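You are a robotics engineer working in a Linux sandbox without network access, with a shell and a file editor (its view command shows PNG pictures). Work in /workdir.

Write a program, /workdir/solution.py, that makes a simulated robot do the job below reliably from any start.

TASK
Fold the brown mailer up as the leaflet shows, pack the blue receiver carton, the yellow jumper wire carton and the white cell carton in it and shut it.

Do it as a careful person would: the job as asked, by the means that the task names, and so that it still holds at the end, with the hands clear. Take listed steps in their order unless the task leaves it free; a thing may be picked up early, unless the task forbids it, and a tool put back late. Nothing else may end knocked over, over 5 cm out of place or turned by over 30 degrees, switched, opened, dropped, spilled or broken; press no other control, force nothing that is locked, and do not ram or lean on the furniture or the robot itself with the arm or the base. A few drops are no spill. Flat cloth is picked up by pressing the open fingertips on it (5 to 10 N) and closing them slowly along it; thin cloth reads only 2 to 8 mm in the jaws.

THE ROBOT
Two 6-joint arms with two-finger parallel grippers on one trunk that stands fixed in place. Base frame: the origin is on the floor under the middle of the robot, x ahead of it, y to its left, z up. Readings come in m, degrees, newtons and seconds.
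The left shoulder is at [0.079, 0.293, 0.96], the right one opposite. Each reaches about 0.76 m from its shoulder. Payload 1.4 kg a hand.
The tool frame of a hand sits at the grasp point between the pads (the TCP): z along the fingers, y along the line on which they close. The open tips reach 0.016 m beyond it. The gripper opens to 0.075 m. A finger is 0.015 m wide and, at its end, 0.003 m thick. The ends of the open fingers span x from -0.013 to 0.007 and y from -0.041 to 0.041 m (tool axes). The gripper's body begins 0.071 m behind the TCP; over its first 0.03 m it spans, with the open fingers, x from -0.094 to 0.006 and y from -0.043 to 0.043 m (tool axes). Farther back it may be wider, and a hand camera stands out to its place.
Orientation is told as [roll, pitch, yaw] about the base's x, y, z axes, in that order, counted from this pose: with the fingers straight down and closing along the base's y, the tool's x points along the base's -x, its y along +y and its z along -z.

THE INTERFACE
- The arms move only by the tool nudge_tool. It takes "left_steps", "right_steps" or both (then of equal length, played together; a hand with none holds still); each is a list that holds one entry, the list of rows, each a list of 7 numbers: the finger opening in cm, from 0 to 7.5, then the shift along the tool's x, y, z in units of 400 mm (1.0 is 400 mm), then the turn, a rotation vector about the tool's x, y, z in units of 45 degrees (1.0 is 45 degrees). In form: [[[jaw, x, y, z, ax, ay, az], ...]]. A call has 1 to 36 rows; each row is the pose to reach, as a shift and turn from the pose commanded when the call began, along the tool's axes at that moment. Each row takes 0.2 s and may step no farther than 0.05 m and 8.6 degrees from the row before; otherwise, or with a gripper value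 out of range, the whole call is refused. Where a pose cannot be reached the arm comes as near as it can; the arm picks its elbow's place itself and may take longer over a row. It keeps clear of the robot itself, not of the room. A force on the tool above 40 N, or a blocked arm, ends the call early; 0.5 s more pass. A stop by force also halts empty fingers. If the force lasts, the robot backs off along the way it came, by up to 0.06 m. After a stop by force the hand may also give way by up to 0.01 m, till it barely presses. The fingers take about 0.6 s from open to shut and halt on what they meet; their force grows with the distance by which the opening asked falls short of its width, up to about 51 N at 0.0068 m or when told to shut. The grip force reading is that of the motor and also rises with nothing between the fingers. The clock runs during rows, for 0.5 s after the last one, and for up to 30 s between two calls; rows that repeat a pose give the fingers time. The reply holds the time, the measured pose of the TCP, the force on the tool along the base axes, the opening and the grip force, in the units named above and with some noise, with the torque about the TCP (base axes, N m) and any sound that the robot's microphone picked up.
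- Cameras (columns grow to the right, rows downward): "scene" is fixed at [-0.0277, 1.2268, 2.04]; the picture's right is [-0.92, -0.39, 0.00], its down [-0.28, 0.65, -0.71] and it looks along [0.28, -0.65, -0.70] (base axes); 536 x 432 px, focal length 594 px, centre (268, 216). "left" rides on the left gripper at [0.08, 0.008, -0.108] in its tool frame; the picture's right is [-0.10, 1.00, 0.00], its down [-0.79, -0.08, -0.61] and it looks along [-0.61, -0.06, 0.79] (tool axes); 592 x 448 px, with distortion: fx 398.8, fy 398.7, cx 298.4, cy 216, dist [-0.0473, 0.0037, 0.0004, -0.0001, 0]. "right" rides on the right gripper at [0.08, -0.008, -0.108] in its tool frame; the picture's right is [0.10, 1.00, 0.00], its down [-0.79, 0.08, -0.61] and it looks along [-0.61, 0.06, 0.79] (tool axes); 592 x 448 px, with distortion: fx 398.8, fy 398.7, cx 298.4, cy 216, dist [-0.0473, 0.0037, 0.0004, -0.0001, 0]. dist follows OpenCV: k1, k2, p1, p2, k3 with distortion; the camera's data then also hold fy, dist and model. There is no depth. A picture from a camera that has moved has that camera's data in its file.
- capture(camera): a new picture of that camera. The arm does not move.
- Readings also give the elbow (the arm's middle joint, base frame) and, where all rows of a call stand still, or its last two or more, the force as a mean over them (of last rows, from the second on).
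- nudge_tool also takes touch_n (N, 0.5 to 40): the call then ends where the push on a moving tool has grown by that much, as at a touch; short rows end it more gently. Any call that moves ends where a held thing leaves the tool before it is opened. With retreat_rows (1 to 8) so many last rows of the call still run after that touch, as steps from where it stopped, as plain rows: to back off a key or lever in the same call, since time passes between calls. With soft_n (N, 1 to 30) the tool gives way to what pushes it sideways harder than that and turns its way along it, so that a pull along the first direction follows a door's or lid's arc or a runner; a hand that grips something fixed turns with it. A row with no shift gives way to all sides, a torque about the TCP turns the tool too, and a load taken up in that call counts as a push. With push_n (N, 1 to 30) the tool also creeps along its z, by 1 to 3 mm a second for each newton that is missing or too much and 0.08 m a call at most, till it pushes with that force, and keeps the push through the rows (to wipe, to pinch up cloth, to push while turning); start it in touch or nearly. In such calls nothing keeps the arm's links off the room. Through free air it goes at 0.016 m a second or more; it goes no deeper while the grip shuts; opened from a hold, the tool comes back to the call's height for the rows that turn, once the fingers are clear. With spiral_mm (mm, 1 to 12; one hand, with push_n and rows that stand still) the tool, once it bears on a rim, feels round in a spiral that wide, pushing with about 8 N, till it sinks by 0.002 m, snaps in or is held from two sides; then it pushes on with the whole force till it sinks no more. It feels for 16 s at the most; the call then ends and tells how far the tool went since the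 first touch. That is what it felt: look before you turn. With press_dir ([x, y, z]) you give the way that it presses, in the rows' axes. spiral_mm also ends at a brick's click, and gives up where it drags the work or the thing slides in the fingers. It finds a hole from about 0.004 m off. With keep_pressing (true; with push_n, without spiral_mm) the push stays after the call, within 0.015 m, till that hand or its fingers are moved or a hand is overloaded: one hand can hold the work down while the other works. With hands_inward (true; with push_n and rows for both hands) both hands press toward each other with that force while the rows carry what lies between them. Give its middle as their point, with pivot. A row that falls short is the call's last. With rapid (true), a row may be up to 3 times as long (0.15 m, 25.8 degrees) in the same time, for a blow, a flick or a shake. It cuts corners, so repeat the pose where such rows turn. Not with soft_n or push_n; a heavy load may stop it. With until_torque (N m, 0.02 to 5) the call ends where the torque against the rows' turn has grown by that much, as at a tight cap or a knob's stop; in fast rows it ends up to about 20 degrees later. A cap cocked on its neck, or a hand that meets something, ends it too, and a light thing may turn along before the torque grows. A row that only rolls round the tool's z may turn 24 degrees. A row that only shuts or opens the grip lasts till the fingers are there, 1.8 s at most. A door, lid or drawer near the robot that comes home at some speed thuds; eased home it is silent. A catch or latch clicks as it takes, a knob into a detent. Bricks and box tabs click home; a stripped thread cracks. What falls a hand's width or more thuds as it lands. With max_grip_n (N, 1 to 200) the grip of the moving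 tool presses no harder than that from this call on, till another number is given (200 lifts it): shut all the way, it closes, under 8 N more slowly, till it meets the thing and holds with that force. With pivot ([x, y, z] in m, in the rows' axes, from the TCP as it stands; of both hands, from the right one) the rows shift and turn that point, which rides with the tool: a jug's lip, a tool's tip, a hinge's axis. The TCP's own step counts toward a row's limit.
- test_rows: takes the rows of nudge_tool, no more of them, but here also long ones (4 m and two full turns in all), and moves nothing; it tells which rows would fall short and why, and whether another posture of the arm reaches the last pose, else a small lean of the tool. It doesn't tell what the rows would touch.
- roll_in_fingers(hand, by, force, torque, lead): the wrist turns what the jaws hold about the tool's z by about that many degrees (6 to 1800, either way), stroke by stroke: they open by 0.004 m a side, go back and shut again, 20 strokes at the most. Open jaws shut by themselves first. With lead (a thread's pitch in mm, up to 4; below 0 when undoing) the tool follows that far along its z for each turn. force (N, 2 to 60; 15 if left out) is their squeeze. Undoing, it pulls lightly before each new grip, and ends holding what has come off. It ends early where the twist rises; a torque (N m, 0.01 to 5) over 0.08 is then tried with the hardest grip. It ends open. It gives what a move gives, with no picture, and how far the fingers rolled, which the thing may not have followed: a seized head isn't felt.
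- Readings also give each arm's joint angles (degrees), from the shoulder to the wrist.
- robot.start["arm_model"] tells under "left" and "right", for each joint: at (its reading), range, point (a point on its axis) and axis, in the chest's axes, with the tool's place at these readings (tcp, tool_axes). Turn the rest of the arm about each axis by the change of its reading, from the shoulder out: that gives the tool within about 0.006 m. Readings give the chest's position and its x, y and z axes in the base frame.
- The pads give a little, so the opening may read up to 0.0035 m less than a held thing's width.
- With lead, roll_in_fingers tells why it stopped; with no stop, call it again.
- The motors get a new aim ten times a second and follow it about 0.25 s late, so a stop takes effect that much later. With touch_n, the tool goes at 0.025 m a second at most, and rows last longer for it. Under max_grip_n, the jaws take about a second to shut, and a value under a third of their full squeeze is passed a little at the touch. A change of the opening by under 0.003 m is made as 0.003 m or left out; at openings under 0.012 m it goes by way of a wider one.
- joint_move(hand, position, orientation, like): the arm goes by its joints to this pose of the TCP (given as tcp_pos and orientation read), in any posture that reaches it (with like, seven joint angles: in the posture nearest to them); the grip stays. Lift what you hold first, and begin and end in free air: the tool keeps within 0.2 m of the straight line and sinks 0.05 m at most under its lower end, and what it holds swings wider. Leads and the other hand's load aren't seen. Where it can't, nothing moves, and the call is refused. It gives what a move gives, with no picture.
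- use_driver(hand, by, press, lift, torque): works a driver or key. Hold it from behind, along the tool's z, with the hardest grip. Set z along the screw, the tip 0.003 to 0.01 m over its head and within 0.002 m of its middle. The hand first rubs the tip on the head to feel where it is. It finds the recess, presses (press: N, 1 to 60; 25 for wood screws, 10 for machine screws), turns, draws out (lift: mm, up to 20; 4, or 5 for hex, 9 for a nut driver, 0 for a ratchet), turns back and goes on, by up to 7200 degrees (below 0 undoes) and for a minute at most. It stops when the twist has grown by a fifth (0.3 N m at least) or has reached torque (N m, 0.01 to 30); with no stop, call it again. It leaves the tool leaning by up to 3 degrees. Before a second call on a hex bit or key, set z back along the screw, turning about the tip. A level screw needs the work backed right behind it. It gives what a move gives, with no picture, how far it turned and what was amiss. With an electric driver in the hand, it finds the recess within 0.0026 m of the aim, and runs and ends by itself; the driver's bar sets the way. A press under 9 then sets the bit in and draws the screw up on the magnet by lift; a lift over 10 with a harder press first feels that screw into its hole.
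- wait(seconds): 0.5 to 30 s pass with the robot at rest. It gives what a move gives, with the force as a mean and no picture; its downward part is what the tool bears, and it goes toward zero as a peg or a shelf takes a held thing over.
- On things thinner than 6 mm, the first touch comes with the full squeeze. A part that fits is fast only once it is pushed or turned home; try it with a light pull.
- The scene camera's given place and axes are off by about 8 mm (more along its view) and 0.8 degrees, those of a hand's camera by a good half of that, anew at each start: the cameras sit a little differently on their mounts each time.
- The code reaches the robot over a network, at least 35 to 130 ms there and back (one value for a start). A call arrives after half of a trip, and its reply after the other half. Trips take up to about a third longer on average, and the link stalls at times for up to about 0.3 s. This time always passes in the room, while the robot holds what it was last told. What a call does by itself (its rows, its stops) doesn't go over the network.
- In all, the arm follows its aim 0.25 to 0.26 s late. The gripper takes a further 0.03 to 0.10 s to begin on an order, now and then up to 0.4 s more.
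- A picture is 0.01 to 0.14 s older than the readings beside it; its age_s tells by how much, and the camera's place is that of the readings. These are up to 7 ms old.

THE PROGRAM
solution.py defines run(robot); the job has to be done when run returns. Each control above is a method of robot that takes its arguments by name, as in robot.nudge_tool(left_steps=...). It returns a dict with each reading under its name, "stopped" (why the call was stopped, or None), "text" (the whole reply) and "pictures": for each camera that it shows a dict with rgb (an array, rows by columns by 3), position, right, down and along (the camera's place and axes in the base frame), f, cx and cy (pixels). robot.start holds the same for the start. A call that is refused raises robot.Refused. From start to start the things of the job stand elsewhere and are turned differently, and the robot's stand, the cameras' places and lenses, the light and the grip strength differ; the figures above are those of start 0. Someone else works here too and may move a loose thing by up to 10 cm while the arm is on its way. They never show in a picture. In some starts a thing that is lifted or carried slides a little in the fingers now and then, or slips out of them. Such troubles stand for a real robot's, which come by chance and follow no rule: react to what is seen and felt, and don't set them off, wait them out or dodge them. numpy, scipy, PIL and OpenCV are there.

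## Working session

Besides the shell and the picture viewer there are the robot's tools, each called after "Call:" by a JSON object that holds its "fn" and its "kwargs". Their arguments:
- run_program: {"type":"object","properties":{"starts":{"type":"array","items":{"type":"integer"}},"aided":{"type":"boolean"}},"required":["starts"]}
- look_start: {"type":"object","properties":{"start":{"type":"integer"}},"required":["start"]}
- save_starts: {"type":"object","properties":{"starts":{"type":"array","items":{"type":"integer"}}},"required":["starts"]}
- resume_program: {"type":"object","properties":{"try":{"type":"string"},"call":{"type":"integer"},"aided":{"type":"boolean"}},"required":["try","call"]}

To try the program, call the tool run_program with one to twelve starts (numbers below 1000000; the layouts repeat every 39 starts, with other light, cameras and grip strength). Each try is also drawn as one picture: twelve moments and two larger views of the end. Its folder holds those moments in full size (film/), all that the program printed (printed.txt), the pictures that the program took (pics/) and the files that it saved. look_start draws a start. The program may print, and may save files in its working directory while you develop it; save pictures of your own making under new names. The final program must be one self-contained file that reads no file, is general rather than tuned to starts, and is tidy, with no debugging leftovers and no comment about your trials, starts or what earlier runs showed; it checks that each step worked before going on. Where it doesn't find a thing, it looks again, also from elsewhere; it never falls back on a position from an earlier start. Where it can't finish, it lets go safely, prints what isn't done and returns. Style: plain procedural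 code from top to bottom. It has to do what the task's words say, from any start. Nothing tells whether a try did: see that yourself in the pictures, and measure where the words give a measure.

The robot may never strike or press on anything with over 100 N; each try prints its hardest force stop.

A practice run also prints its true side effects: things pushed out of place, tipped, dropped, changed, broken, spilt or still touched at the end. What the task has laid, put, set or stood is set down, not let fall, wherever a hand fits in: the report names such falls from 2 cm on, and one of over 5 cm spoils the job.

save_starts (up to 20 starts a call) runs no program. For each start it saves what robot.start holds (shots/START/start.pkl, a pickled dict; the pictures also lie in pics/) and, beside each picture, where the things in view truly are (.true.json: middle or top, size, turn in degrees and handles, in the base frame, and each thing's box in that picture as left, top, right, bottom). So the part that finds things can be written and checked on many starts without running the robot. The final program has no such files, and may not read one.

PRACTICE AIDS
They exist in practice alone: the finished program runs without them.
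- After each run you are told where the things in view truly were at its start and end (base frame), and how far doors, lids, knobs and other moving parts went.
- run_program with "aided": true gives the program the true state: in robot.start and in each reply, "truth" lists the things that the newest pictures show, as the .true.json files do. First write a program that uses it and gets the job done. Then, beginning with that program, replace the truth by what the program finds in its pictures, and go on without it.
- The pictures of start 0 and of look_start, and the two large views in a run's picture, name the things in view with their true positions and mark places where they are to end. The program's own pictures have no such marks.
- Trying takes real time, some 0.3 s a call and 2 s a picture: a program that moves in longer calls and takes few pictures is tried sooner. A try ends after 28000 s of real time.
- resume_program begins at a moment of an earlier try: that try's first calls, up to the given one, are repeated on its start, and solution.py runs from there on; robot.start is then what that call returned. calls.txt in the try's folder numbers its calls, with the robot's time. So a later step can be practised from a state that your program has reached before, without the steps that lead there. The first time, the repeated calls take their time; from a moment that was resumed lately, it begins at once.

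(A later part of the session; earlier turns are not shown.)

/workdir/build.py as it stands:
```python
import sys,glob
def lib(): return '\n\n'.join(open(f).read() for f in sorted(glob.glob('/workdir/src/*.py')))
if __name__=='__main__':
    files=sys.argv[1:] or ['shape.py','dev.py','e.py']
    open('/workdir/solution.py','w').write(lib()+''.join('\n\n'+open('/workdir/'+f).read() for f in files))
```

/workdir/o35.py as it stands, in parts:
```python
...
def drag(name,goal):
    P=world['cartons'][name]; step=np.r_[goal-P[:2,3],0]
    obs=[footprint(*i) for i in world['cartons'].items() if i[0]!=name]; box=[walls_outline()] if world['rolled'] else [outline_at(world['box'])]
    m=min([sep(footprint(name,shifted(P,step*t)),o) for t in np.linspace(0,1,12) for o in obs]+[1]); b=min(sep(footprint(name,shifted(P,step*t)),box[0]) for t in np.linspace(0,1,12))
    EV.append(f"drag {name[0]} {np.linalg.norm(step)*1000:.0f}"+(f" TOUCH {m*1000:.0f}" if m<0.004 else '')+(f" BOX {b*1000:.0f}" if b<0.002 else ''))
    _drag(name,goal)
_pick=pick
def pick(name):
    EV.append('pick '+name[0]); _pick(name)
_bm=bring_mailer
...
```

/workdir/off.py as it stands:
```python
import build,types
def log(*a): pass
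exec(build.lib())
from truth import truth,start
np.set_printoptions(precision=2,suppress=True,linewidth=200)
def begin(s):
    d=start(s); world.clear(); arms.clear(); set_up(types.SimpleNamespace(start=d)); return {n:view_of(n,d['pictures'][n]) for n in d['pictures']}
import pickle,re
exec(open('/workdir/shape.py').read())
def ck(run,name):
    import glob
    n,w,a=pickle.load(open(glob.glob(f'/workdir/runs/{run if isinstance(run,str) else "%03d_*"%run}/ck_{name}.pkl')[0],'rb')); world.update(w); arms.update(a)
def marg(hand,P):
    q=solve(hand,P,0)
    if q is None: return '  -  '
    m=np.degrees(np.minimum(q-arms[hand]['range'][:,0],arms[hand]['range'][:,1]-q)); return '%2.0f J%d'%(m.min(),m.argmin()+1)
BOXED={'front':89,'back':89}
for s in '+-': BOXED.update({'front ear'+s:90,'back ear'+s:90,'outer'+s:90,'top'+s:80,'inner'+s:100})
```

```bash
cd /workdir; sed -i 's/^def pick(name):/def pick(name,c):/; s/_pick(name)/_pick(name,c)/; s/^    _drag(name,goal)/    return _drag(name,goal)/' o32.py o35.py; cat dry.py | head -40; (python3 o32.py $(seq 0 2 38) > /tmp/a0.txt 2>&1 &) ; timeout 570 python3 o32.py $(seq 1 2 37) > /tmp/a1.txt 2>&1; sleep 5; sort -n /tmp/a0.txt /tmp/a1.txt | cut -c1-220
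```

```text
# kinematic dry run: margins of commanded poses per stage/function
exec(open('off.py').read())
import inspect,sys
exec(open('dev.py').read().replace("_LOG=open('log.txt','a')","_LOG=open('/tmp/dry.log','w')"))
move=_move
REC={}
class Fake:
    Refused=RuntimeError; n=0; truth={}
    def wait(s,**k): pass
def setreply():
    r=world['reply']=dict(world['reply'])
    for h in HANDS:
        q=arms[h]['q']-arms[h]['offset']; P=forward(h,q); r[h+'_tcp_pos']=place(P,-TIP); r[h+'_orientation']=Rotation.from_matrix(P[:3,:3]@DOWN).as_euler('xyz',degrees=True)
        a=np.zeros(7); a[JOINTS]=np.degrees(q); r[h+'_joint angles']=a; r[h+'_grip_width']=CARTONS[world['carrying']][1] if h=='right' and world['carrying'] else max(arms[h]['jaw'],0.0025)
    r['stopped']=None; r['text']=''
CQ={}
def play(aims,**o):
    names=[f.function for f in inspect.stack()][1:]
    names=[n for n in names if n not in('send','move','go','travel','swing','steer','settle','pinch','<module>','dry','<listcomp>','travel_round','work')][::-1]
    key='/'.join(names[:1]+names[1:][-2:]).replace('stage_','')
    R=REC.setdefault(key,{'J':(99,''),'x':(9,''),'A':(9,''),'E':(999,'')})
    n=min(36,len(next(iter(aims.values()))))
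    for k in range(n):
        for h,rows in aims.items():
            pose,jaw=rows[k]; q,miss=inverse(h,pose,CQ.get(h,arms[h]['q'])); CQ[h]=q; arms[h]['sent'],arms[h]['jaw']=pose,jaw
            m=np.degrees(np.minimum(q-arms[h]['range'][:,0],arms[h]['range'][:,1]-q)); R['J']=min(R['J'],(round(m.min()),h[0]+'J%d'%(m.argmin()+1)))
            R['E']=min(R['E'],(round(np.degrees(q[2])) if miss<1e-3 else -round(miss*1000),h[0]))
            P=place(pose,np.vstack([GRIPPER_BODY,GRIPPER_CAMERA])); 
            d=np.hypot(np.maximum(P[:,0]-0.155,0),np.maximum(P[:,2]-0.87,0))+np.minimum(np.maximum(P[:,0]-0.155,P[:,2]-0.87),0); R['x']=min(R['x'],(round(d.min(),3),h[0]))
        if k%3==0 or k==n-1:
            c=clearance(*[v for h in HANDS for v in (CQ.get(h,arms[h]['q']),arms[h]['jaw'])]); R['A']=min(R['A'],(round(c[0],3),c[1]+'/'+c[2]))
    if 'latch' in names: world['clicks']+=1
    setreply(); return ''
def adopt_pose(h): return forward(h,read_joints(h))
def mark(*a): pass
def fine(*a): pass
def checkpoint(*a): pass
def keep(*a,**k): pass
def cartons(): pass
def take(n): pass
0 8 3 drag y 29, drag b 53, |, pick b, drag w 25, drag y 100, pick y, pick w
1 14 3 drag b 75, drag y 104, |, pick b, drag y 45, pick y, box, drag w 171, box, pick w
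2 10 3 drag w 35, drag y 11, drag b 54, |, drag y 59, drag b 62, pick b, pick y, pick w
3 6 3 |, pick b, pick y, pick w
4 6 3 |, pick b, box, drag y 31, box, pick y, pick w
5 8 3 |, drag b 44, pick b, pick y, pick w
6 10 3 drag y 66, |, box, drag b 215, box, pick b, pick y, box, drag w 162, box, pick w
7 11 3 drag y 26, drag b 72, |, pick b, drag y 120, pick y, drag w 190, pick w
8 8 3 drag w 62, |, drag y 54, drag b 87, pick b, pick y, drag w 161, pick w
9 12 3 drag w 112, drag y 83, |, box, drag b 78, drag w 80, drag b 68, box, pick b, box, drag y 83, box, pick y, drag w 86, pick w
10 8 3 drag b 35, |, pick b, box, drag y 171, drag y 142, box, pick y, drag w 135, pick w
11 15 3 drag w 30, drag y 64, |, box, drag b 114, drag y 80, drag b 79, box, pick b, drag w 27, drag y 120, pick y, pick w
12 8 3 |, pick b, pick y, box, drag w 267, box, pick w
13 7 3 |, drag y 29, drag b 64, pick b, pick y, pick w
14 11 3 drag w 105, drag b 175, |, box, drag b 134, drag y 117, drag b 63, box, pick b, drag y 61, pick y, drag w 179, pick w
15 4 3 |, pick b, pick y, pick w
16 7 3 drag w 89, drag b 37, |, pick b, drag y 58, pick y, pick w
17 7 3 drag w 51, drag b 41, |, pick b, drag w 80, drag y 132, TIGHT 0.011, pick y, pick w
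18 8 3 drag y 61, |, box, drag y 60, drag b 63, box, pick b, pick y, pick w
19 10 3 drag b 79, |, pick b, drag w 112, TIGHT 0.005, box, drag y 223, box, pick y, box, drag w 83, box, pick w
20 10 3 drag y 26, drag b 82, |, pick b, box, drag y 181, box, pick y, box, drag w 298, box, pick w
21 10 3 drag b 73, |, pick b, drag y 92, pick y, box, drag w 217, box, pick w
22 9 3 drag w 55, drag b 64, |, drag w 71, drag b 122 TOUCH 2, pick b, pick y, pick w
23 8 3 drag y 42, drag b 28, |, pick b, box, drag w 44, drag y 161, box, pick y, pick w
24 9 3 |, drag b 25, pick b, pick y, drag w 113, pick w
25 8 3 drag w 57, drag y 55, |, drag w 76, box, drag b 179, box, pick b, pick y, pick w
26 10 3 drag y 112, |, pick b, box, drag w 54, drag y 66, box, pick y, box, drag w 28, box, pick w
27 12 3 |, drag b 24, pick b, pick y, box, drag w 45, box, pick w
28 13 3 drag w 99, drag y 60, |, drag b 44, pick b, drag w 101, drag y 122, pick y, pick w
29 12 3 drag w 75, drag y 38, |, box, drag y 56, drag b 59, box, pick b, pick y, box, drag w 140, box, pick w
30 8 3 drag w 64, |, pick b, pick y, drag w 116, pick w
31 12 3 drag w 51, drag y 37, drag b 116, |, drag w 20, drag y 45, TIGHT 0.007, drag b 45, pick b, box, drag y 29, box, pick y, pick w
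32 9 3 drag y 21, drag w 77, |, pick b, drag y 120, pick y, pick w
33 8 3 drag y 24, |, drag b 42, pick b, pick y, drag w 124, pick w
34 12 3 drag y 198, drag b 47, |, drag b 40, pick b, box, drag y 146, box, pick y, drag w 76, pick w
35 14 3 drag b 144, drag y 187, |, box, drag y 66, drag b 89, box, pick b, box, drag y 20, box, pick y, drag w 63, pick w
36 8 3 drag y 133, drag b 109, |, drag b 44, pick b, pick y, pick w
37 8 3 drag w 95, drag y 230, |, pick b, pick y, box, drag w 179, box, pick w
38 8 3 drag w 152, drag y 34, |, pick b, pick y, box, drag w 162, box, pick w
```

```bash
cd /workdir; echo 'def run(robot): stages(robot)' > e.py; python3 build.py
```

```text
(no output)
```

Call:
{"fn": "run_program", "kwargs": {"starts": [216,217,218,222,223,225,227,228,229,230,231,233], "aided": true}}

```text
start 216: the program ran to its end; ended at 1871 s after 861 calls; force stops 0; side effects: none; picture: runs/117_start216/film.png
truly, at the start (base frame, m): brown mailer middle [0.405, 0.147, 0.741], turned -102.0 degrees; blue receiver carton middle [0.476, -0.077, 0.748], turned -8.0 degrees; brown mailer inside top [0.409, 0.146, 0.743], turned -102.0 degrees; yellow jumper wire carton middle [0.603, -0.146, 0.748], turned -170.0 degrees; white cell carton middle [0.695, -0.034, 0.749], turned -34.0 degrees; brown mailer front wall middle [0.321, 0.165, 0.741], turned to -0.0 degrees (shut 90.0, open 0.0); brown mailer left front ear middle [0.345, 0.273, 0.741], turned to -0.0 degrees (shut 90.0, open 0.0); brown mailer right front ear middle [0.3, 0.056, 0.741], turned to -0.0 degrees (shut 90.0, open 0.0); brown mailer left outer wall middle [0.43, 0.267, 0.741], turned to -0.0 degrees (shut 90.0, open 0.0); brown mailer back wall middle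 [0.489, 0.13, 0.741], turned to -0.0 degrees (shut 90.0, open 0.0); brown mailer right outer wall middle [0.38, 0.027, 0.741], turned to -0.0 degrees (shut 90.0, open 0.0); brown mailer left wall top middle [0.437, 0.301, 0.741], turned to 0.0 degrees (shut 90.0, open 0.0); brown mailer right wall top middle [0.373, -0.007, 0.741], turned to 0.0 degrees (shut 90.0, open 0.0); brown mailer left back ear middle [0.51, 0.239, 0.741], turned to 0.0 degrees (shut 90.0, open 0.0); brown mailer right back ear middle [0.464, 0.021, 0.741], turned to 0.0 degrees (shut 90.0, open 0.0); brown mailer left inner wall middle [0.444, 0.335, 0.741], turned to 0.0 degrees (shut 90.0, open 0.0)
truly, at the end (base frame, m): brown mailer left wall top middle [0.439, 0.241, 0.804], turned to 92.8 degrees (shut 90.0, open 0.0); brown mailer left outer wall middle [0.439, 0.244, 0.773], turned to 89.6 degrees (shut 90.0, open 0.0); brown mailer left lid wing middle [0.44, 0.232, 0.779], turned to 91.7 degrees (shut 90.0, open 0.0); brown mailer front wall middle [0.386, 0.152, 0.773], turned to 89.4 degrees (shut 90.0, open 0.0); brown mailer tuck flap middle [0.389, 0.152, 0.772], turned to 88.2 degrees (shut 90.0, open 0.0); brown mailer lid middle [0.441, 0.153, 0.802], turned to 91.4 degrees (shut 90.0, open 0.0); wing nut middle [0.18, -0.652, 0.784], turned 180.0 degrees; brown mailer back wall middle [0.494, 0.154, 0.773], turned to 91.0 degrees (shut 90.0, open 0.0); steel parts dish middle [0.18, -0.67, 0.781], turned 180.0 degrees; brown mailer right wall top middle [0.442, 0.065, 0.805], turned to 80.5 degrees (shut 90.0, open 0.0); nut middle [0.16, -0.69, 0.778], turned -140.0 degrees; brown mailer right inner wall middle [0.441, 0.069, 0.775], turned to 98.8 degrees (shut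 90.0, open 0.0); brown mailer right outer wall middle [0.442, 0.062, 0.773], turned to 89.6 degrees (shut 90.0, open 0.0); top left desk drawer middle [0.051, -0.456, 0.618], slid to 0.0 (shut 0.0, open 0.33)
truly, parts that move: brown mailer front wall turns from 90 (shut) to 0 (open) degrees: -0 at the start, -0 to 138.4 on the way, 89.4 at the end; brown mailer left front ear turns from 90 (shut) to 0 (open) degrees: -0 at the start, -7.1 to 152 on the way, 89.5 at the end; brown mailer right front ear turns from 90 (shut) to 0 (open) degrees: -0 at the start, -7.1 to 152.2 on the way, 89.5 at the end; brown mailer left outer wall turns from 90 (shut) to 0 (open) degrees: -0 at the start, -0.1 to 90.4 on the way, 89.6 at the end; brown mailer back wall turns from 90 (shut) to 0 (open) degrees: -0 at the start, -0.1 to 148.1 on the way, 91 at the end; brown mailer right outer wall turns from 90 (shut) to 0 (open) degrees: -0 at the start, -0.4 to 90.4 on the way, 89.6 at the end; brown mailer left wall top turns from 90 (shut) to 0 (open) degrees: 0 at the start, -0.1 to 99.4 on the way, 92.8 at the end; brown mailer right wall top turns from 90 (shut) to 0 (open) degrees: 0 at the start, -0.1 to 98.7 on the way, 80.5 at the end

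start 217: the program ran to its end; ended at 1727 s after 797 calls; force stops 0; side effects: none; picture: runs/117_start217/film.png
truly, at the start (base frame, m): brown mailer middle [0.376, 0.183, 0.741], turned -97.0 degrees; blue receiver carton middle [0.588, -0.065, 0.748], turned 168.0 degrees; brown mailer inside top [0.38, 0.182, 0.743], turned -97.0 degrees; yellow jumper wire carton middle [0.331, -0.19, 0.748], turned 135.0 degrees; white cell carton middle [0.516, -0.095, 0.749], turned 149.0 degrees; brown mailer front wall middle [0.291, 0.193, 0.741], turned to 0.0 degrees (shut 90.0, open 0.0); brown mailer left front ear middle [0.306, 0.304, 0.741], turned to -0.0 degrees (shut 90.0, open 0.0); brown mailer left outer wall middle [0.391, 0.304, 0.741], turned to -0.0 degrees (shut 90.0, open 0.0); brown mailer back wall middle [0.461, 0.172, 0.741], turned to -0.0 degrees (shut 90.0, open 0.0); brown mailer right front ear middle [0.279, 0.083, 0.741], turned to -0.0 degrees (shut 90.0, open 0.0); brown mailer right outer wall middle [0.361, 0.061, 0.741], turned to -0.0 degrees (shut 90.0, open 0.0); brown mailer left wall top middle [0.395, 0.339, 0.741], turned to 0.0 degrees (shut 90.0, open 0.0); brown mailer right inner wall middle [0.352, -0.007, 0.741], turned to 0.0 degrees (shut 90.0, open 0.0); brown mailer left back ear middle [0.473, 0.283, 0.741], turned to 0.0 degrees (shut 90.0, open 0.0); brown mailer left inner wall middle [0.399, 0.373, 0.741], turned to 0.0 degrees (shut 90.0, open 0.0); brown mailer right back ear middle [0.446, 0.062, 0.741], turned to 0.0 degrees (shut 90.0, open 0.0)
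truly, at the end (base frame, m): brown mailer left wall top middle [0.437, 0.237, 0.804], turned to 91.7 degrees (shut 90.0, open 0.0); brown mailer left outer wall middle [0.436, 0.241, 0.773], turned to 89.6 degrees (shut 90.0, open 0.0); brown mailer left lid wing middle [0.438, 0.229, 0.779], turned to 91.3 degrees (shut 90.0, open 0.0); brown mailer front wall middle [0.384, 0.148, 0.773], turned to 89.4 degrees (shut 90.0, open 0.0); brown mailer tuck flap middle [0.387, 0.148, 0.772], turned to 88.2 degrees (shut 90.0, open 0.0); brown mailer lid middle [0.439, 0.15, 0.802], turned to 91.4 degrees (shut 90.0, open 0.0); brown mailer back wall middle [0.492, 0.151, 0.773], turned to 91.0 degrees (shut 90.0, open 0.0); brown mailer right wall top middle [0.441, 0.062, 0.805], turned to 80.2 degrees (shut 90.0, open 0.0); brown mailer right inner wall middle [0.441, 0.066, 0.775], turned to 99.1 degrees (shut 90.0, open 0.0); steel parts dish middle [0.08, -0.67, 0.781], turned 180.0 degrees; brown mailer right outer wall middle [0.441, 0.059, 0.773], turned to 89.6 degrees (shut 90.0, open 0.0)
truly, parts that move: brown mailer front wall turns from 90 (shut) to 0 (open) degrees: 0 at the start, 0 to 138.1 on the way, 89.4 at the end; brown mailer left front ear turns from 90 (shut) to 0 (open) degrees: -0 at the start, -6.5 to 152.3 on the way, 89.5 at the end; brown mailer left outer wall turns from 90 (shut) to 0 (open) degrees: -0 at the start, -0 to 90.4 on the way, 89.6 at the end; brown mailer back wall turns from 90 (shut) to 0 (open) degrees: -0 at the start, -0 to 147.3 on the way, 91 at the end; brown mailer right front ear turns from 90 (shut) to 0 (open) degrees: -0 at the start, -6.5 to 147.9 on the way, 89.5 at the end; brown mailer right outer wall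 turns from 90 (shut) to 0 (open) degrees: -0 at the start, -1 to 90.4 on the way, 89.6 at the end; brown mailer left wall top turns from 90 (shut) to 0 (open) degrees: 0 at the start, -0.1 to 99.3 on the way, 91.7 at the end; brown mailer right inner wall turns from 90 (shut) to 0 (open) degrees: 0 at the start, 0 to 111.6 on the way, 99.1 at the end

start 218: the program ran to its end; ended at 1740 s after 826 calls; force stops 0; side effects: none; picture: runs/117_start218/film.png
truly, at the start (base frame, m): brown mailer middle [0.333, 0.169, 0.741], turned -124.0 degrees; blue receiver carton middle [0.285, -0.104, 0.748], turned -149.0 degrees; brown mailer inside top [0.336, 0.167, 0.743], turned -124.0 degrees; yellow jumper wire carton middle [0.588, -0.089, 0.748], turned 57.0 degrees; white cell carton middle [0.399, -0.126, 0.749], turned -55.0 degrees; brown mailer right outer wall middle [0.265, 0.068, 0.741], turned to -0.0 degrees (shut 90.0, open 0.0); brown mailer front wall middle [0.262, 0.217, 0.741], turned to 0.0 degrees (shut 90.0, open 0.0); brown mailer back wall middle [0.404, 0.122, 0.741], turned to -0.0 degrees (shut 90.0, open 0.0); brown mailer right front ear middle [0.201, 0.124, 0.741], turned to -0.0 degrees (shut 90.0, open 0.0); brown mailer right back ear middle [0.341, 0.03, 0.741], turned to 0.0 degrees (shut 90.0, open 0.0); brown mailer right wall top middle [0.245, 0.039, 0.741], turned to 0.0 degrees (shut 90.0, open 0.0); brown mailer right inner wall middle [0.226, 0.01, 0.741], turned to 0.0 degrees (shut 90.0, open 0.0); brown mailer right lid wing middle [0.417, -0.011, 0.741], turned to 0.0 degrees (shut 90.0, open 0.0); brown mailer left outer wall middle [0.402, 0.271, 0.741], turned to -0.0 degrees (shut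 90.0, open 0.0); brown mailer left front ear middle [0.325, 0.309, 0.741], turned to -0.0 degrees (shut 90.0, open 0.0); brown mailer left back ear middle [0.465, 0.215, 0.741], turned to 0.0 degrees (shut 90.0, open 0.0)
truly, at the end (base frame, m): brown mailer middle [0.439, 0.153, 0.741], turned -87.0 degrees; brown mailer left wall top middle [0.434, 0.241, 0.804], turned to 92.8 degrees (shut 90.0, open 0.0); brown mailer left outer wall middle [0.434, 0.244, 0.773], turned to 89.6 degrees (shut 90.0, open 0.0); brown mailer left lid wing middle [0.435, 0.231, 0.779], turned to 93.1 degrees (shut 90.0, open 0.0); brown mailer front wall middle [0.384, 0.15, 0.773], turned to 89.3 degrees (shut 90.0, open 0.0); brown mailer tuck flap middle [0.387, 0.15, 0.772], turned to 88.2 degrees (shut 90.0, open 0.0); brown mailer lid middle [0.439, 0.153, 0.802], turned to 91.4 degrees (shut 90.0, open 0.0); brown mailer back wall middle [0.492, 0.156, 0.773], turned to 91.1 degrees (shut 90.0, open 0.0); brown mailer right wall top middle [0.443, 0.065, 0.804], turned to 91.5 degrees (shut 90.0, open 0.0); brown mailer right inner wall middle [0.443, 0.069, 0.773], turned to 87.9 degrees (shut 90.0, open 0.0); brown mailer right outer wall middle [0.444, 0.062, 0.773], turned to 89.6 degrees (shut 90.0, open 0.0)
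truly, parts that move: brown mailer right outer wall turns from 90 (shut) to 0 (open) degrees: -0 at the start, -0.4 to 90.4 on the way, 89.6 at the end; brown mailer front wall turns from 90 (shut) to 0 (open) degrees: 0 at the start, 0 to 138.5 on the way, 89.3 at the end; brown mailer back wall turns from 90 (shut) to 0 (open) degrees: -0 at the start, -0 to 147.6 on the way, 91.1 at the end; brown mailer right front ear turns from 90 (shut) to 0 (open) degrees: -0 at the start, -7.4 to 150.3 on the way, 89.5 at the end; brown mailer right back ear turns from 90 (shut) to 0 (open) degrees: 0 at the start, -30.4 to 163.1 on the way, 90 at the end; brown mailer right wall top turns from 90 (shut) to 0 (open) degrees: 0 at the start, 0 to 98.9 on the way, 91.5 at the end; brown mailer right inner wall turns from 90 (shut) to 0 (open) degrees: 0 at the start, 0 to 110.5 on the way, 87.9 at the end; brown mailer right lid wing turns from 90 (shut) to 0 (open) degrees: 0 at the start, -0.8 to 152.7 on the way, 91.1 at the end

start 222: the program ran to its end; ended at 1729 s after 806 calls; force stops 0; side effects: none; picture: runs/117_start222/film.png
truly, at the start (base frame, m): brown mailer middle [0.393, 0.112, 0.741], turned -105.0 degrees; blue receiver carton middle [0.307, -0.191, 0.748], turned 139.0 degrees; brown mailer inside top [0.397, 0.111, 0.743], turned -105.0 degrees; yellow jumper wire carton middle [0.616, -0.177, 0.748], turned 140.0 degrees; white cell carton middle [0.508, -0.129, 0.749], turned 57.0 degrees; brown mailer right inner wall middle [0.344, -0.073, 0.741], turned to 0.0 degrees (shut 90.0, open 0.0); brown mailer right wall top middle [0.353, -0.04, 0.741], turned to 0.0 degrees (shut 90.0, open 0.0); brown mailer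 right outer wall middle [0.362, -0.007, 0.741], turned to -0.0 degrees (shut 90.0, open 0.0); brown mailer right back ear middle [0.446, -0.017, 0.741], turned to 0.0 degrees (shut 90.0, open 0.0); brown mailer front wall middle [0.311, 0.134, 0.741], turned to 0.0 degrees (shut 90.0, open 0.0); brown mailer right front ear middle [0.283, 0.026, 0.741], turned to -0.0 degrees (shut 90.0, open 0.0); brown mailer right lid wing middle [0.531, -0.031, 0.741], turned to 0.0 degrees (shut 90.0, open 0.0); brown mailer left front ear middle [0.34, 0.241, 0.741], turned to -0.0 degrees (shut 90.0, open 0.0); brown mailer back wall middle [0.476, 0.09, 0.741], turned to -0.0 degrees (shut 90.0, open 0.0); brown mailer left outer wall middle [0.425, 0.23, 0.741], turned to -0.0 degrees (shut 90.0, open 0.0); brown mailer left wall top middle [0.433, 0.264, 0.741], turned to 0.0 degrees (shut 90.0, open 0.0)
truly, at the end (base frame, m): brown mailer left wall top middle [0.434, 0.238, 0.805], turned to 89.7 degrees (shut 90.0, open 0.0); brown mailer left outer wall middle [0.434, 0.241, 0.773], turned to 89.6 degrees (shut 90.0, open 0.0); brown mailer left lid wing middle [0.435, 0.23, 0.779], turned to 89.7 degrees (shut 90.0, open 0.0); brown mailer front wall middle [0.381, 0.149, 0.773], turned to 89.4 degrees (shut 90.0, open 0.0); brown mailer tuck flap middle [0.384, 0.149, 0.772], turned to 88.1 degrees (shut 90.0, open 0.0); brown mailer lid middle [0.436, 0.15, 0.802], turned to 91.4 degrees (shut 90.0, open 0.0); brown mailer back wall middle [0.489, 0.151, 0.773], turned to 91.0 degrees (shut 90.0, open 0.0); brown mailer right wall top middle [0.437, 0.062, 0.805], turned to 86.2 degrees (shut 90.0, open 0.0); brown mailer right inner wall middle [0.437, 0.066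, 0.774], turned to 94.0 degrees (shut 90.0, open 0.0); brown mailer right outer wall middle [0.437, 0.059, 0.773], turned to 89.6 degrees (shut 90.0, open 0.0); wing nut middle [0.13, -0.702, 0.784], turned 180.0 degrees; steel parts dish middle [0.13, -0.72, 0.781], turned 180.0 degrees; nut middle [0.15, -0.738, 0.778], turned -170.0 degrees; top left desk drawer middle [0.001, -0.506, 0.618], slid to 0.0 (shut 0.0, open 0.33); nut middle [0.11, -0.74, 0.778], turned -140.0 degrees
truly, parts that move: brown mailer right inner wall turns from 90 (shut) to 0 (open) degrees: 0 at the start, 0 to 110.5 on the way, 94 at the end; brown mailer right wall top turns from 90 (shut) to 0 (open) degrees: 0 at the start, -0.1 to 99.1 on the way, 86.2 at the end; brown mailer right outer wall turns from 90 (shut) to 0 (open) degrees: -0 at the start, -0 to 90.4 on the way, 89.6 at the end; brown mailer right back ear turns from 90 (shut) to 0 (open) degrees: 0 at the start, -28.4 to 159.2 on the way, 89.9 at the end; brown mailer front wall turns from 90 (shut) to 0 (open) degrees: 0 at the start, 0 to 138.6 on the way, 89.4 at the end; brown mailer right front ear turns from 90 (shut) to 0 (open) degrees: -0 at the start, -7.5 to 152.8 on the way, 89.5 at the end; brown mailer right lid wing turns from 90 (shut) to 0 (open) degrees: 0 at the start, -1 to 153.1 on the way, 91.4 at the end; brown mailer left front ear turns from 90 (shut) to 0 (open) degrees: -0 at the start, -7.5 to 150.4 on the way, 89.5 at the end

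start 223: the program ran to its end; ended at 1756 s after 796 calls; force stops 0; side effects: none; picture: runs/117_start223/film.png
truly, at the start (base frame, m): brown mailer middle [0.477, 0.227, 0.741], turned 14.0 degrees; blue receiver carton middle [0.289, -0.175, 0.748], turned -139.0 degrees; brown mailer inside top [0.476, 0.231, 0.743], turned 14.0 degrees; yellow jumper wire carton middle [0.594, -0.069, 0.748], turned -173.0 degrees; white cell carton middle [0.529, -0.056, 0.749], turned -164.0 degrees; brown mailer left outer wall middle [0.358, 0.198, 0.741], turned to -0.0 degrees (shut 90.0, open 0.0); brown mailer left wall top middle [0.324, 0.189, 0.741], turned to 0.0 degrees (shut 90.0, open 0.0); brown mailer left inner wall middle [0.291, 0.181, 0.741], turned to 0.0 degrees (shut 90.0, open 0.0); brown mailer left front ear middle [0.389, 0.119, 0.741], turned to -0.0 degrees (shut 90.0, open 0.0); brown mailer left back ear middle [0.349, 0.282, 0.741], turned to 0.0 degrees (shut 90.0, open 0.0); brown mailer front wall middle [0.497, 0.144, 0.741], turned to 0.0 degrees (shut 90.0, open 0.0); brown mailer back wall middle [0.456, 0.31, 0.741], turned to -0.0 degrees (shut 90.0, open 0.0); brown mailer left lid wing middle [0.337, 0.367, 0.741], turned to 0.0 degrees (shut 90.0, open 0.0); wing nut middle [0.13, -0.602, 0.784], turned -180.0 degrees; brown mailer lid middle [0.436, 0.392, 0.741], turned to -0.0 degrees (shut 90.0, open 0.0); steel parts dish middle [0.13, -0.62, 0.781], turned 180.0 degrees
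truly, at the end (base frame, m): brown mailer middle [0.438, 0.153, 0.741], turned -88.0 degrees; brown mailer left wall top middle [0.435, 0.241, 0.804], turned to 91.8 degrees (shut 90.0, open 0.0); brown mailer left outer wall middle [0.435, 0.244, 0.773], turned to 89.6 degrees (shut 90.0, open 0.0); brown mailer left lid wing middle [0.437, 0.231, 0.779], turned to 93.9 degrees (shut 90.0, open 0.0); brown mailer front wall middle [0.383, 0.152, 0.773], turned to 89.4 degrees (shut 90.0, open 0.0); brown mailer tuck flap middle [0.386, 0.152, 0.772], turned to 88.2 degrees (shut 90.0, open 0.0); brown mailer lid middle [0.438, 0.153, 0.802], turned to 91.4 degrees (shut 90.0, open 0.0); wing nut middle [0.13, -0.602, 0.784], turned -180.0 degrees; steel parts dish middle [0.13, -0.62, 0.781], turned 180.0 degrees; brown mailer back wall middle [0.491, 0.155, 0.773], turned to 91.0 degrees (shut 90.0, open 0.0); brown mailer right wall top middle [0.44, 0.066, 0.805], turned to 81.0 degrees (shut 90.0, open 0.0); brown mailer right inner wall middle [0.44, 0.069, 0.775], turned to 98.3 degrees (shut 90.0, open 0.0); brown mailer right outer wall middle [0.44, 0.062, 0.773], turned to 89.6 degrees (shut 90.0, open 0.0); top left desk drawer middle [0.001, -0.406, 0.618], slid to 0.0 (shut 0.0, open 0.33)
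truly, parts that move: brown mailer left outer wall turns from 90 (shut) to 0 (open) degrees: -0 at the start, -0 to 90.4 on the way, 89.6 at the end; brown mailer left wall top turns from 90 (shut) to 0 (open) degrees: 0 at the start, 0 to 99.4 on the way, 91.8 at the end; brown mailer left inner wall turns from 90 (shut) to 0 (open) degrees: 0 at the start, 0 to 110.8 on the way, 87.6 at the end; brown mailer left front ear turns from 90 (shut) to 0 (open) degrees: -0 at the start, -5.3 to 149.3 on the way, 89.5 at the end; brown mailer left back ear turns from 90 (shut) to 0 (open) degrees: 0 at the start, -27.9 to 150.1 on the way, 89.5 at the end; brown mailer front wall turns from 90 (shut) to 0 (open) degrees: 0 at the start, 0 to 137.5 on the way, 89.4 at the end; brown mailer back wall turns from 90 (shut) to 0 (open) degrees: -0 at the start, -0 to 147 on the way, 91 at the end; brown mailer left lid wing turns from 90 (shut) to 0 (open) degrees: 0 at the start, -1.1 to 157.9 on the way, 93.9 at the end

start 225: the program ran to its end; ended at 1707 s after 780 calls; force stops 0; side effects: none; picture: runs/117_start225/film.png
truly, at the start (base frame, m): brown mailer middle [0.408, 0.075, 0.741], turned 24.0 degrees; blue receiver carton middle [0.527, -0.198, 0.748], turned 123.0 degrees; brown mailer inside top [0.406, 0.079, 0.743], turned 24.0 degrees; yellow jumper wire carton middle [0.37, -0.195, 0.748], turned 71.0 degrees; white cell carton middle [0.524, -0.108, 0.749], turned -141.0 degrees; brown mailer left outer wall middle [0.296, 0.026, 0.741], turned to -0.0 degrees (shut 90.0, open 0.0); brown mailer left wall top middle [0.264, 0.012, 0.741], turned to -0.0 degrees (shut 90.0, open 0.0); brown mailer left back ear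 middle [0.272, 0.107, 0.741], turned to 0.0 degrees (shut 90.0, open 0.0); brown mailer left inner wall middle [0.233, -0.002, 0.741], turned to 0.0 degrees (shut 90.0, open 0.0); brown mailer left front ear middle [0.34, -0.047, 0.741], turned to -0.0 degrees (shut 90.0, open 0.0); brown mailer left lid wing middle [0.246, 0.189, 0.741], turned to 0.0 degrees (shut 90.0, open 0.0); brown mailer back wall middle [0.374, 0.154, 0.741], turned to -0.0 degrees (shut 90.0, open 0.0); brown mailer front wall middle [0.442, -0.003, 0.741], turned to 0.0 degrees (shut 90.0, open 0.0); brown mailer lid middle [0.34, 0.23, 0.741], turned to -0.0 degrees (shut 90.0, open 0.0); brown mailer tuck flap middle [0.307, 0.304, 0.741], turned to 0.0 degrees (shut 90.0, open 0.0); brown mailer right back ear middle [0.476, 0.197, 0.741], turned to 0.0 degrees (shut 90.0, open 0.0)
truly, at the end (base frame, m): brown mailer middle [0.436, 0.149, 0.741], turned -89.0 degrees; brown mailer left wall top middle [0.435, 0.236, 0.805], turned to 87.4 degrees (shut 90.0, open 0.0); brown mailer left outer wall middle [0.435, 0.24, 0.773], turned to 89.6 degrees (shut 90.0, open 0.0); brown mailer left lid wing middle [0.436, 0.228, 0.779], turned to 91.3 degrees (shut 90.0, open 0.0); brown mailer front wall middle [0.382, 0.148, 0.773], turned to 89.4 degrees (shut 90.0, open 0.0); brown mailer tuck flap middle [0.385, 0.148, 0.772], turned to 88.2 degrees (shut 90.0, open 0.0); brown mailer lid middle [0.437, 0.149, 0.802], turned to 91.4 degrees (shut 90.0, open 0.0); brown mailer back wall middle [0.49, 0.15, 0.773], turned to 91.0 degrees (shut 90.0, open 0.0); brown mailer right wall top middle [0.438, 0.061, 0.805], turned to 80.9 degrees (shut 90.0, open 0.0); brown mailer right inner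 wall middle [0.438, 0.065, 0.775], turned to 98.4 degrees (shut 90.0, open 0.0); brown mailer right outer wall middle [0.438, 0.058, 0.773], turned to 89.6 degrees (shut 90.0, open 0.0); orange t-shirt middle [0.485, 0.65, 0.742], its own corners (two of the hem, then the upper outer ends) [[0.242, 0.8, 0.742], [0.265, 0.468, 0.742], [0.617, 0.406, 0.743], [0.582, 0.91, 0.743]], the middle of its top edge [0.687, 0.664, 0.742], 100% lying open; steel parts dish middle [0.08, -0.72, 0.781], turned 180.0 degrees
truly, parts that move: brown mailer left outer wall turns from 90 (shut) to 0 (open) degrees: -0 at the start, -0 to 90.4 on the way, 89.6 at the end; brown mailer left wall top turns from 90 (shut) to 0 (open) degrees: -0 at the start, -0.1 to 98.6 on the way, 87.4 at the end; brown mailer left back ear turns from 90 (shut) to 0 (open) degrees: 0 at the start, -31.5 to 154 on the way, 89.5 at the end; brown mailer left inner wall turns from 90 (shut) to 0 (open) degrees: 0 at the start, 0 to 107.9 on the way, 92 at the end; brown mailer left front ear turns from 90 (shut) to 0 (open) degrees: -0 at the start, -7.3 to 148.3 on the way, 89.5 at the end; brown mailer left lid wing turns from 90 (shut) to 0 (open) degrees: 0 at the start, -1.7 to 153.6 on the way, 91.3 at the end; brown mailer back wall turns from 90 (shut) to 0 (open) degrees: -0 at the start, -0.1 to 147.8 on the way, 91 at the end; brown mailer front wall turns from 90 (shut) to 0 (open) degrees: 0 at the start, 0 to 138.5 on the way, 89.4 at the end

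start 227: the program ran to its end; ended at 438 s after 240 calls; force stops 0; side effects: none; picture: runs/117_start227/film.png
truly, at the start (base frame, m): brown mailer middle [0.347, 0.192, 0.741], turned -117.0 degrees; blue receiver carton middle [0.376, -0.145, 0.748], turned 114.0 degrees; brown mailer inside top [0.35, 0.19, 0.743], turned -117.0 degrees; yellow jumper wire carton middle [0.53, -0.135, 0.748], turned 46.0 degrees; white cell carton middle [0.593, -0.053, 0.749], turned 124.0 degrees; brown mailer right inner wall middle [0.26, 0.021, 0.741], turned to 0.0 degrees (shut 90.0, open 0.0); brown mailer right outer wall middle [0.291, 0.083, 0.741], turned to -0.0 degrees (shut 90.0, open 0.0); brown mailer right front ear middle [0.221, 0.131, 0.741], turned to -0.0 degrees (shut 90.0, open 0.0); brown mailer front wall middle [0.271, 0.23, 0.741], turned to 0.0 degrees (shut 90.0, open 0.0); brown mailer right wall top middle [0.276, 0.051, 0.741], turned to 0.0 degrees (shut 90.0, open 0.0); brown mailer right back ear middle [0.371, 0.055, 0.741], turned to 0.0 degrees (shut 90.0, open 0.0); brown mailer back wall middle [0.423, 0.153, 0.741], turned to -0.0 degrees (shut 90.0, open 0.0); brown mailer right lid wing middle [0.452, 0.024, 0.741], turned to 0.0 degrees (shut 90.0, open 0.0); brown mailer left front ear middle [0.322, 0.329, 0.741], turned to -0.0 degrees (shut 90.0, open 0.0); brown mailer left outer wall middle [0.402, 0.301, 0.741], turned to -0.0 degrees (shut 90.0, open 0.0); brown mailer lid middle [0.498, 0.115, 0.741], turned to -0.0 degrees (shut 90.0, open 0.0)
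truly, at the end (base frame, m): brown mailer middle [0.347, 0.192, 0.741], turned -117.0 degrees; blue receiver carton middle [0.376, -0.145, 0.748], turned 114.0 degrees; brown mailer inside top [0.35, 0.19, 0.743], turned -117.0 degrees; yellow jumper wire carton middle [0.523, -0.142, 0.748], turned 44.0 degrees; white cell carton middle [0.593, -0.053, 0.749], turned 124.0 degrees; brown mailer left front ear middle [0.322, 0.329, 0.741], turned to -0.0 degrees (shut 90.0, open 0.0); brown mailer front wall middle [0.271, 0.23, 0.741], turned to 0.0 degrees (shut 90.0, open 0.0); brown mailer right lid wing middle [0.452, 0.024, 0.741], turned to 0.0 degrees (shut 90.0, open 0.0); brown mailer left outer wall middle [0.402, 0.301, 0.741], turned to -0.0 degrees (shut 90.0, open 0.0); brown mailer left wall top middle [0.418, 0.332, 0.741], turned to 0.0 degrees (shut 90.0, open 0.0); brown mailer left inner wall middle [0.433, 0.363, 0.741], turned to 0.0 degrees (shut 90.0, open 0.0); brown mailer right back ear middle [0.371, 0.055, 0.741], turned to 0.0 degrees (shut 90.0, open 0.0); brown mailer tuck flap middle [0.569, 0.079, 0.741], turned to -0.0 degrees (shut 90.0, open 0.0); brown mailer right front ear middle [0.221, 0.131, 0.741], turned to -0.0 degrees (shut 90.0, open 0.0); brown mailer lid middle [0.498, 0.115, 0.741], turned to -0.0 degrees (shut 90.0, open 0.0); brown mailer left back ear middle [0.472, 0.253, 0.741], turned to 0.0 degrees (shut 90.0, open 0.0)
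truly, parts that move: brown mailer right inner wall turns from 90 (shut) to 0 (open) degrees: 0 at the start, 0 to 0 on the way, 0 at the end; brown mailer right outer wall turns from 90 (shut) to 0 (open) degrees: -0 at the start, -0 to -0 on the way, -0 at the end; brown mailer right front ear turns from 90 (shut) to 0 (open) degrees: -0 at the start, -0 to -0 on the way, -0 at the end; brown mailer front wall turns from 90 (shut) to 0 (open) degrees: 0 at the start, 0 to 0 on the way, 0 at the end; brown mailer right wall top turns from 90 (shut) to 0 (open) degrees: 0 at the start, 0 to 0 on the way, 0 at the end; brown mailer right back ear turns from 90 (shut) to 0 (open) degrees: 0 at the start, 0 to 0 on the way, 0 at the end; brown mailer back wall turns from 90 (shut) to 0 (open) degrees: -0 at the start, -0 to -0 on the way, -0 at the end; brown mailer right lid wing turns from 90 (shut) to 0 (open) degrees: 0 at the start, 0 to 0 on the way, 0 at the end

start 228: the program ran to its end; ended at 1665 s after 772 calls; force stops 0; side effects: none; picture: runs/117_start228/film.png
truly, at the start (base frame, m): brown mailer middle [0.386, 0.097, 0.741], turned -27.0 degrees; blue receiver carton middle [0.316, -0.149, 0.748], turned -125.0 degrees; brown mailer inside top [0.388, 0.1, 0.743], turned -27.0 degrees; yellow jumper wire carton middle [0.471, -0.127, 0.748], turned 8.0 degrees; white cell carton middle [0.63, -0.096, 0.749], turned -13.0 degrees; brown mailer left back ear middle [0.326, 0.222, 0.741], turned to 0.0 degrees (shut 90.0, open 0.0); brown mailer back wall middle [0.425, 0.173, 0.741], turned to -0.0 degrees (shut 90.0, open 0.0); brown mailer left outer wall middle [0.277, 0.153, 0.741], turned to -0.0 degrees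 (shut 90.0, open 0.0); brown mailer left wall top middle [0.246, 0.169, 0.741], turned to -0.0 degrees (shut 90.0, open 0.0); brown mailer left lid wing middle [0.373, 0.295, 0.741], turned to 0.0 degrees (shut 90.0, open 0.0); brown mailer lid middle [0.464, 0.247, 0.741], turned to -0.0 degrees (shut 90.0, open 0.0); brown mailer left front ear middle [0.249, 0.073, 0.741], turned to -0.0 degrees (shut 90.0, open 0.0); brown mailer front wall middle [0.347, 0.021, 0.741], turned to 0.0 degrees (shut 90.0, open 0.0); brown mailer left inner wall middle [0.216, 0.185, 0.741], turned to -0.0 degrees (shut 90.0, open 0.0); brown mailer right front ear middle [0.446, -0.029, 0.741], turned to -0.0 degrees (shut 90.0, open 0.0); brown mailer right back ear middle [0.524, 0.12, 0.741], turned to 0.0 degrees (shut 90.0, open 0.0)
truly, at the end (base frame, m): brown mailer middle [0.441, 0.15, 0.741], turned -88.0 degrees; brown mailer left wall top middle [0.439, 0.238, 0.804], turned to 92.8 degrees (shut 90.0, open 0.0); brown mailer left outer wall middle [0.439, 0.241, 0.773], turned to 89.6 degrees (shut 90.0, open 0.0); brown mailer left lid wing middle [0.441, 0.229, 0.779], turned to 92.4 degrees (shut 90.0, open 0.0); brown mailer front wall middle [0.387, 0.149, 0.773], turned to 89.4 degrees (shut 90.0, open 0.0); brown mailer tuck flap middle [0.39, 0.149, 0.772], turned to 88.1 degrees (shut 90.0, open 0.0); brown mailer lid middle [0.442, 0.151, 0.802], turned to 91.4 degrees (shut 90.0, open 0.0); steel parts dish middle [0.13, -0.62, 0.781], turned 180.0 degrees; brown mailer back wall middle [0.495, 0.152, 0.773], turned to 91.0 degrees (shut 90.0, open 0.0); brown mailer right wall top middle [0.444, 0.063, 0.805], turned to 82.5 degrees (shut 90.0, open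 0.0); brown mailer right inner wall middle [0.444, 0.067, 0.774], turned to 96.8 degrees (shut 90.0, open 0.0); brown mailer right outer wall middle [0.444, 0.06, 0.773], turned to 89.6 degrees (shut 90.0, open 0.0); top left desk drawer middle [0.001, -0.406, 0.618], slid to 0.0 (shut 0.0, open 0.33)
truly, parts that move: brown mailer left back ear turns from 90 (shut) to 0 (open) degrees: 0 at the start, -32.9 to 152.7 on the way, 89.5 at the end; brown mailer back wall turns from 90 (shut) to 0 (open) degrees: -0 at the start, -0 to 148.1 on the way, 91 at the end; brown mailer left outer wall turns from 90 (shut) to 0 (open) degrees: -0 at the start, -0 to 90.4 on the way, 89.6 at the end; brown mailer left wall top turns from 90 (shut) to 0 (open) degrees: -0 at the start, -0.1 to 99.2 on the way, 92.8 at the end; brown mailer left lid wing turns from 90 (shut) to 0 (open) degrees: 0 at the start, -1.4 to 154.6 on the way, 92.4 at the end; brown mailer lid turns from 90 (shut) to 0 (open) degrees: -0 at the start, -3.9 to 91.5 on the way, 91.4 at the end; brown mailer left front ear turns from 90 (shut) to 0 (open) degrees: -0 at the start, -4.4 to 148.2 on the way, 89.5 at the end; brown mailer front wall turns from 90 (shut) to 0 (open) degrees: 0 at the start, 0 to 137 on the way, 89.4 at the end

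start 229: the program ran to its end; ended at 196 s after 97 calls; force stops 0; side effects: none; picture: runs/117_start229/film.png
truly, at the start (base frame, m): brown mailer middle [0.46, 0.268, 0.741], turned -42.0 degrees; blue receiver carton middle [0.493, -0.103, 0.748], turned -109.0 degrees; brown mailer inside top [0.463, 0.271, 0.743], turned -42.0 degrees; yellow jumper wire carton middle [0.509, 0.05, 0.748], turned -167.0 degrees; white cell carton middle [0.297, -0.104, 0.749], turned 77.0 degrees; brown mailer left front ear middle [0.321, 0.28, 0.741], turned to -0.0 degrees (shut 90.0, open 0.0); brown mailer front wall middle [0.403, 0.204, 0.741], turned to 0.0 degrees (shut 90.0, open 0.0); brown mailer left outer wall middle [0.369, 0.35, 0.741], turned to -0.0 degrees (shut 90.0, open 0.0); brown mailer left wall top middle [0.344, 0.373, 0.741], turned to 0.0 degrees (shut 90.0, open 0.0); brown mailer left inner wall middle [0.318, 0.396, 0.741], turned to 0.0 degrees (shut 90.0, open 0.0); brown mailer right front ear middle [0.487, 0.131, 0.741], turned to -0.0 degrees (shut 90.0, open 0.0); brown mailer left back ear middle [0.434, 0.405, 0.741], turned to 0.0 degrees (shut 90.0, open 0.0); brown mailer back wall middle [0.518, 0.331, 0.741], turned to -0.0 degrees (shut 90.0, open 0.0); brown mailer right outer wall middle [0.551, 0.185, 0.741], turned to -0.0 degrees (shut 90.0, open 0.0); brown mailer right wall top middle [0.577, 0.162, 0.741], turned to 0.0 degrees (shut 90.0, open 0.0); brown mailer right back ear middle [0.599, 0.255, 0.741], turned to 0.0 degrees (shut 90.0, open 0.0)
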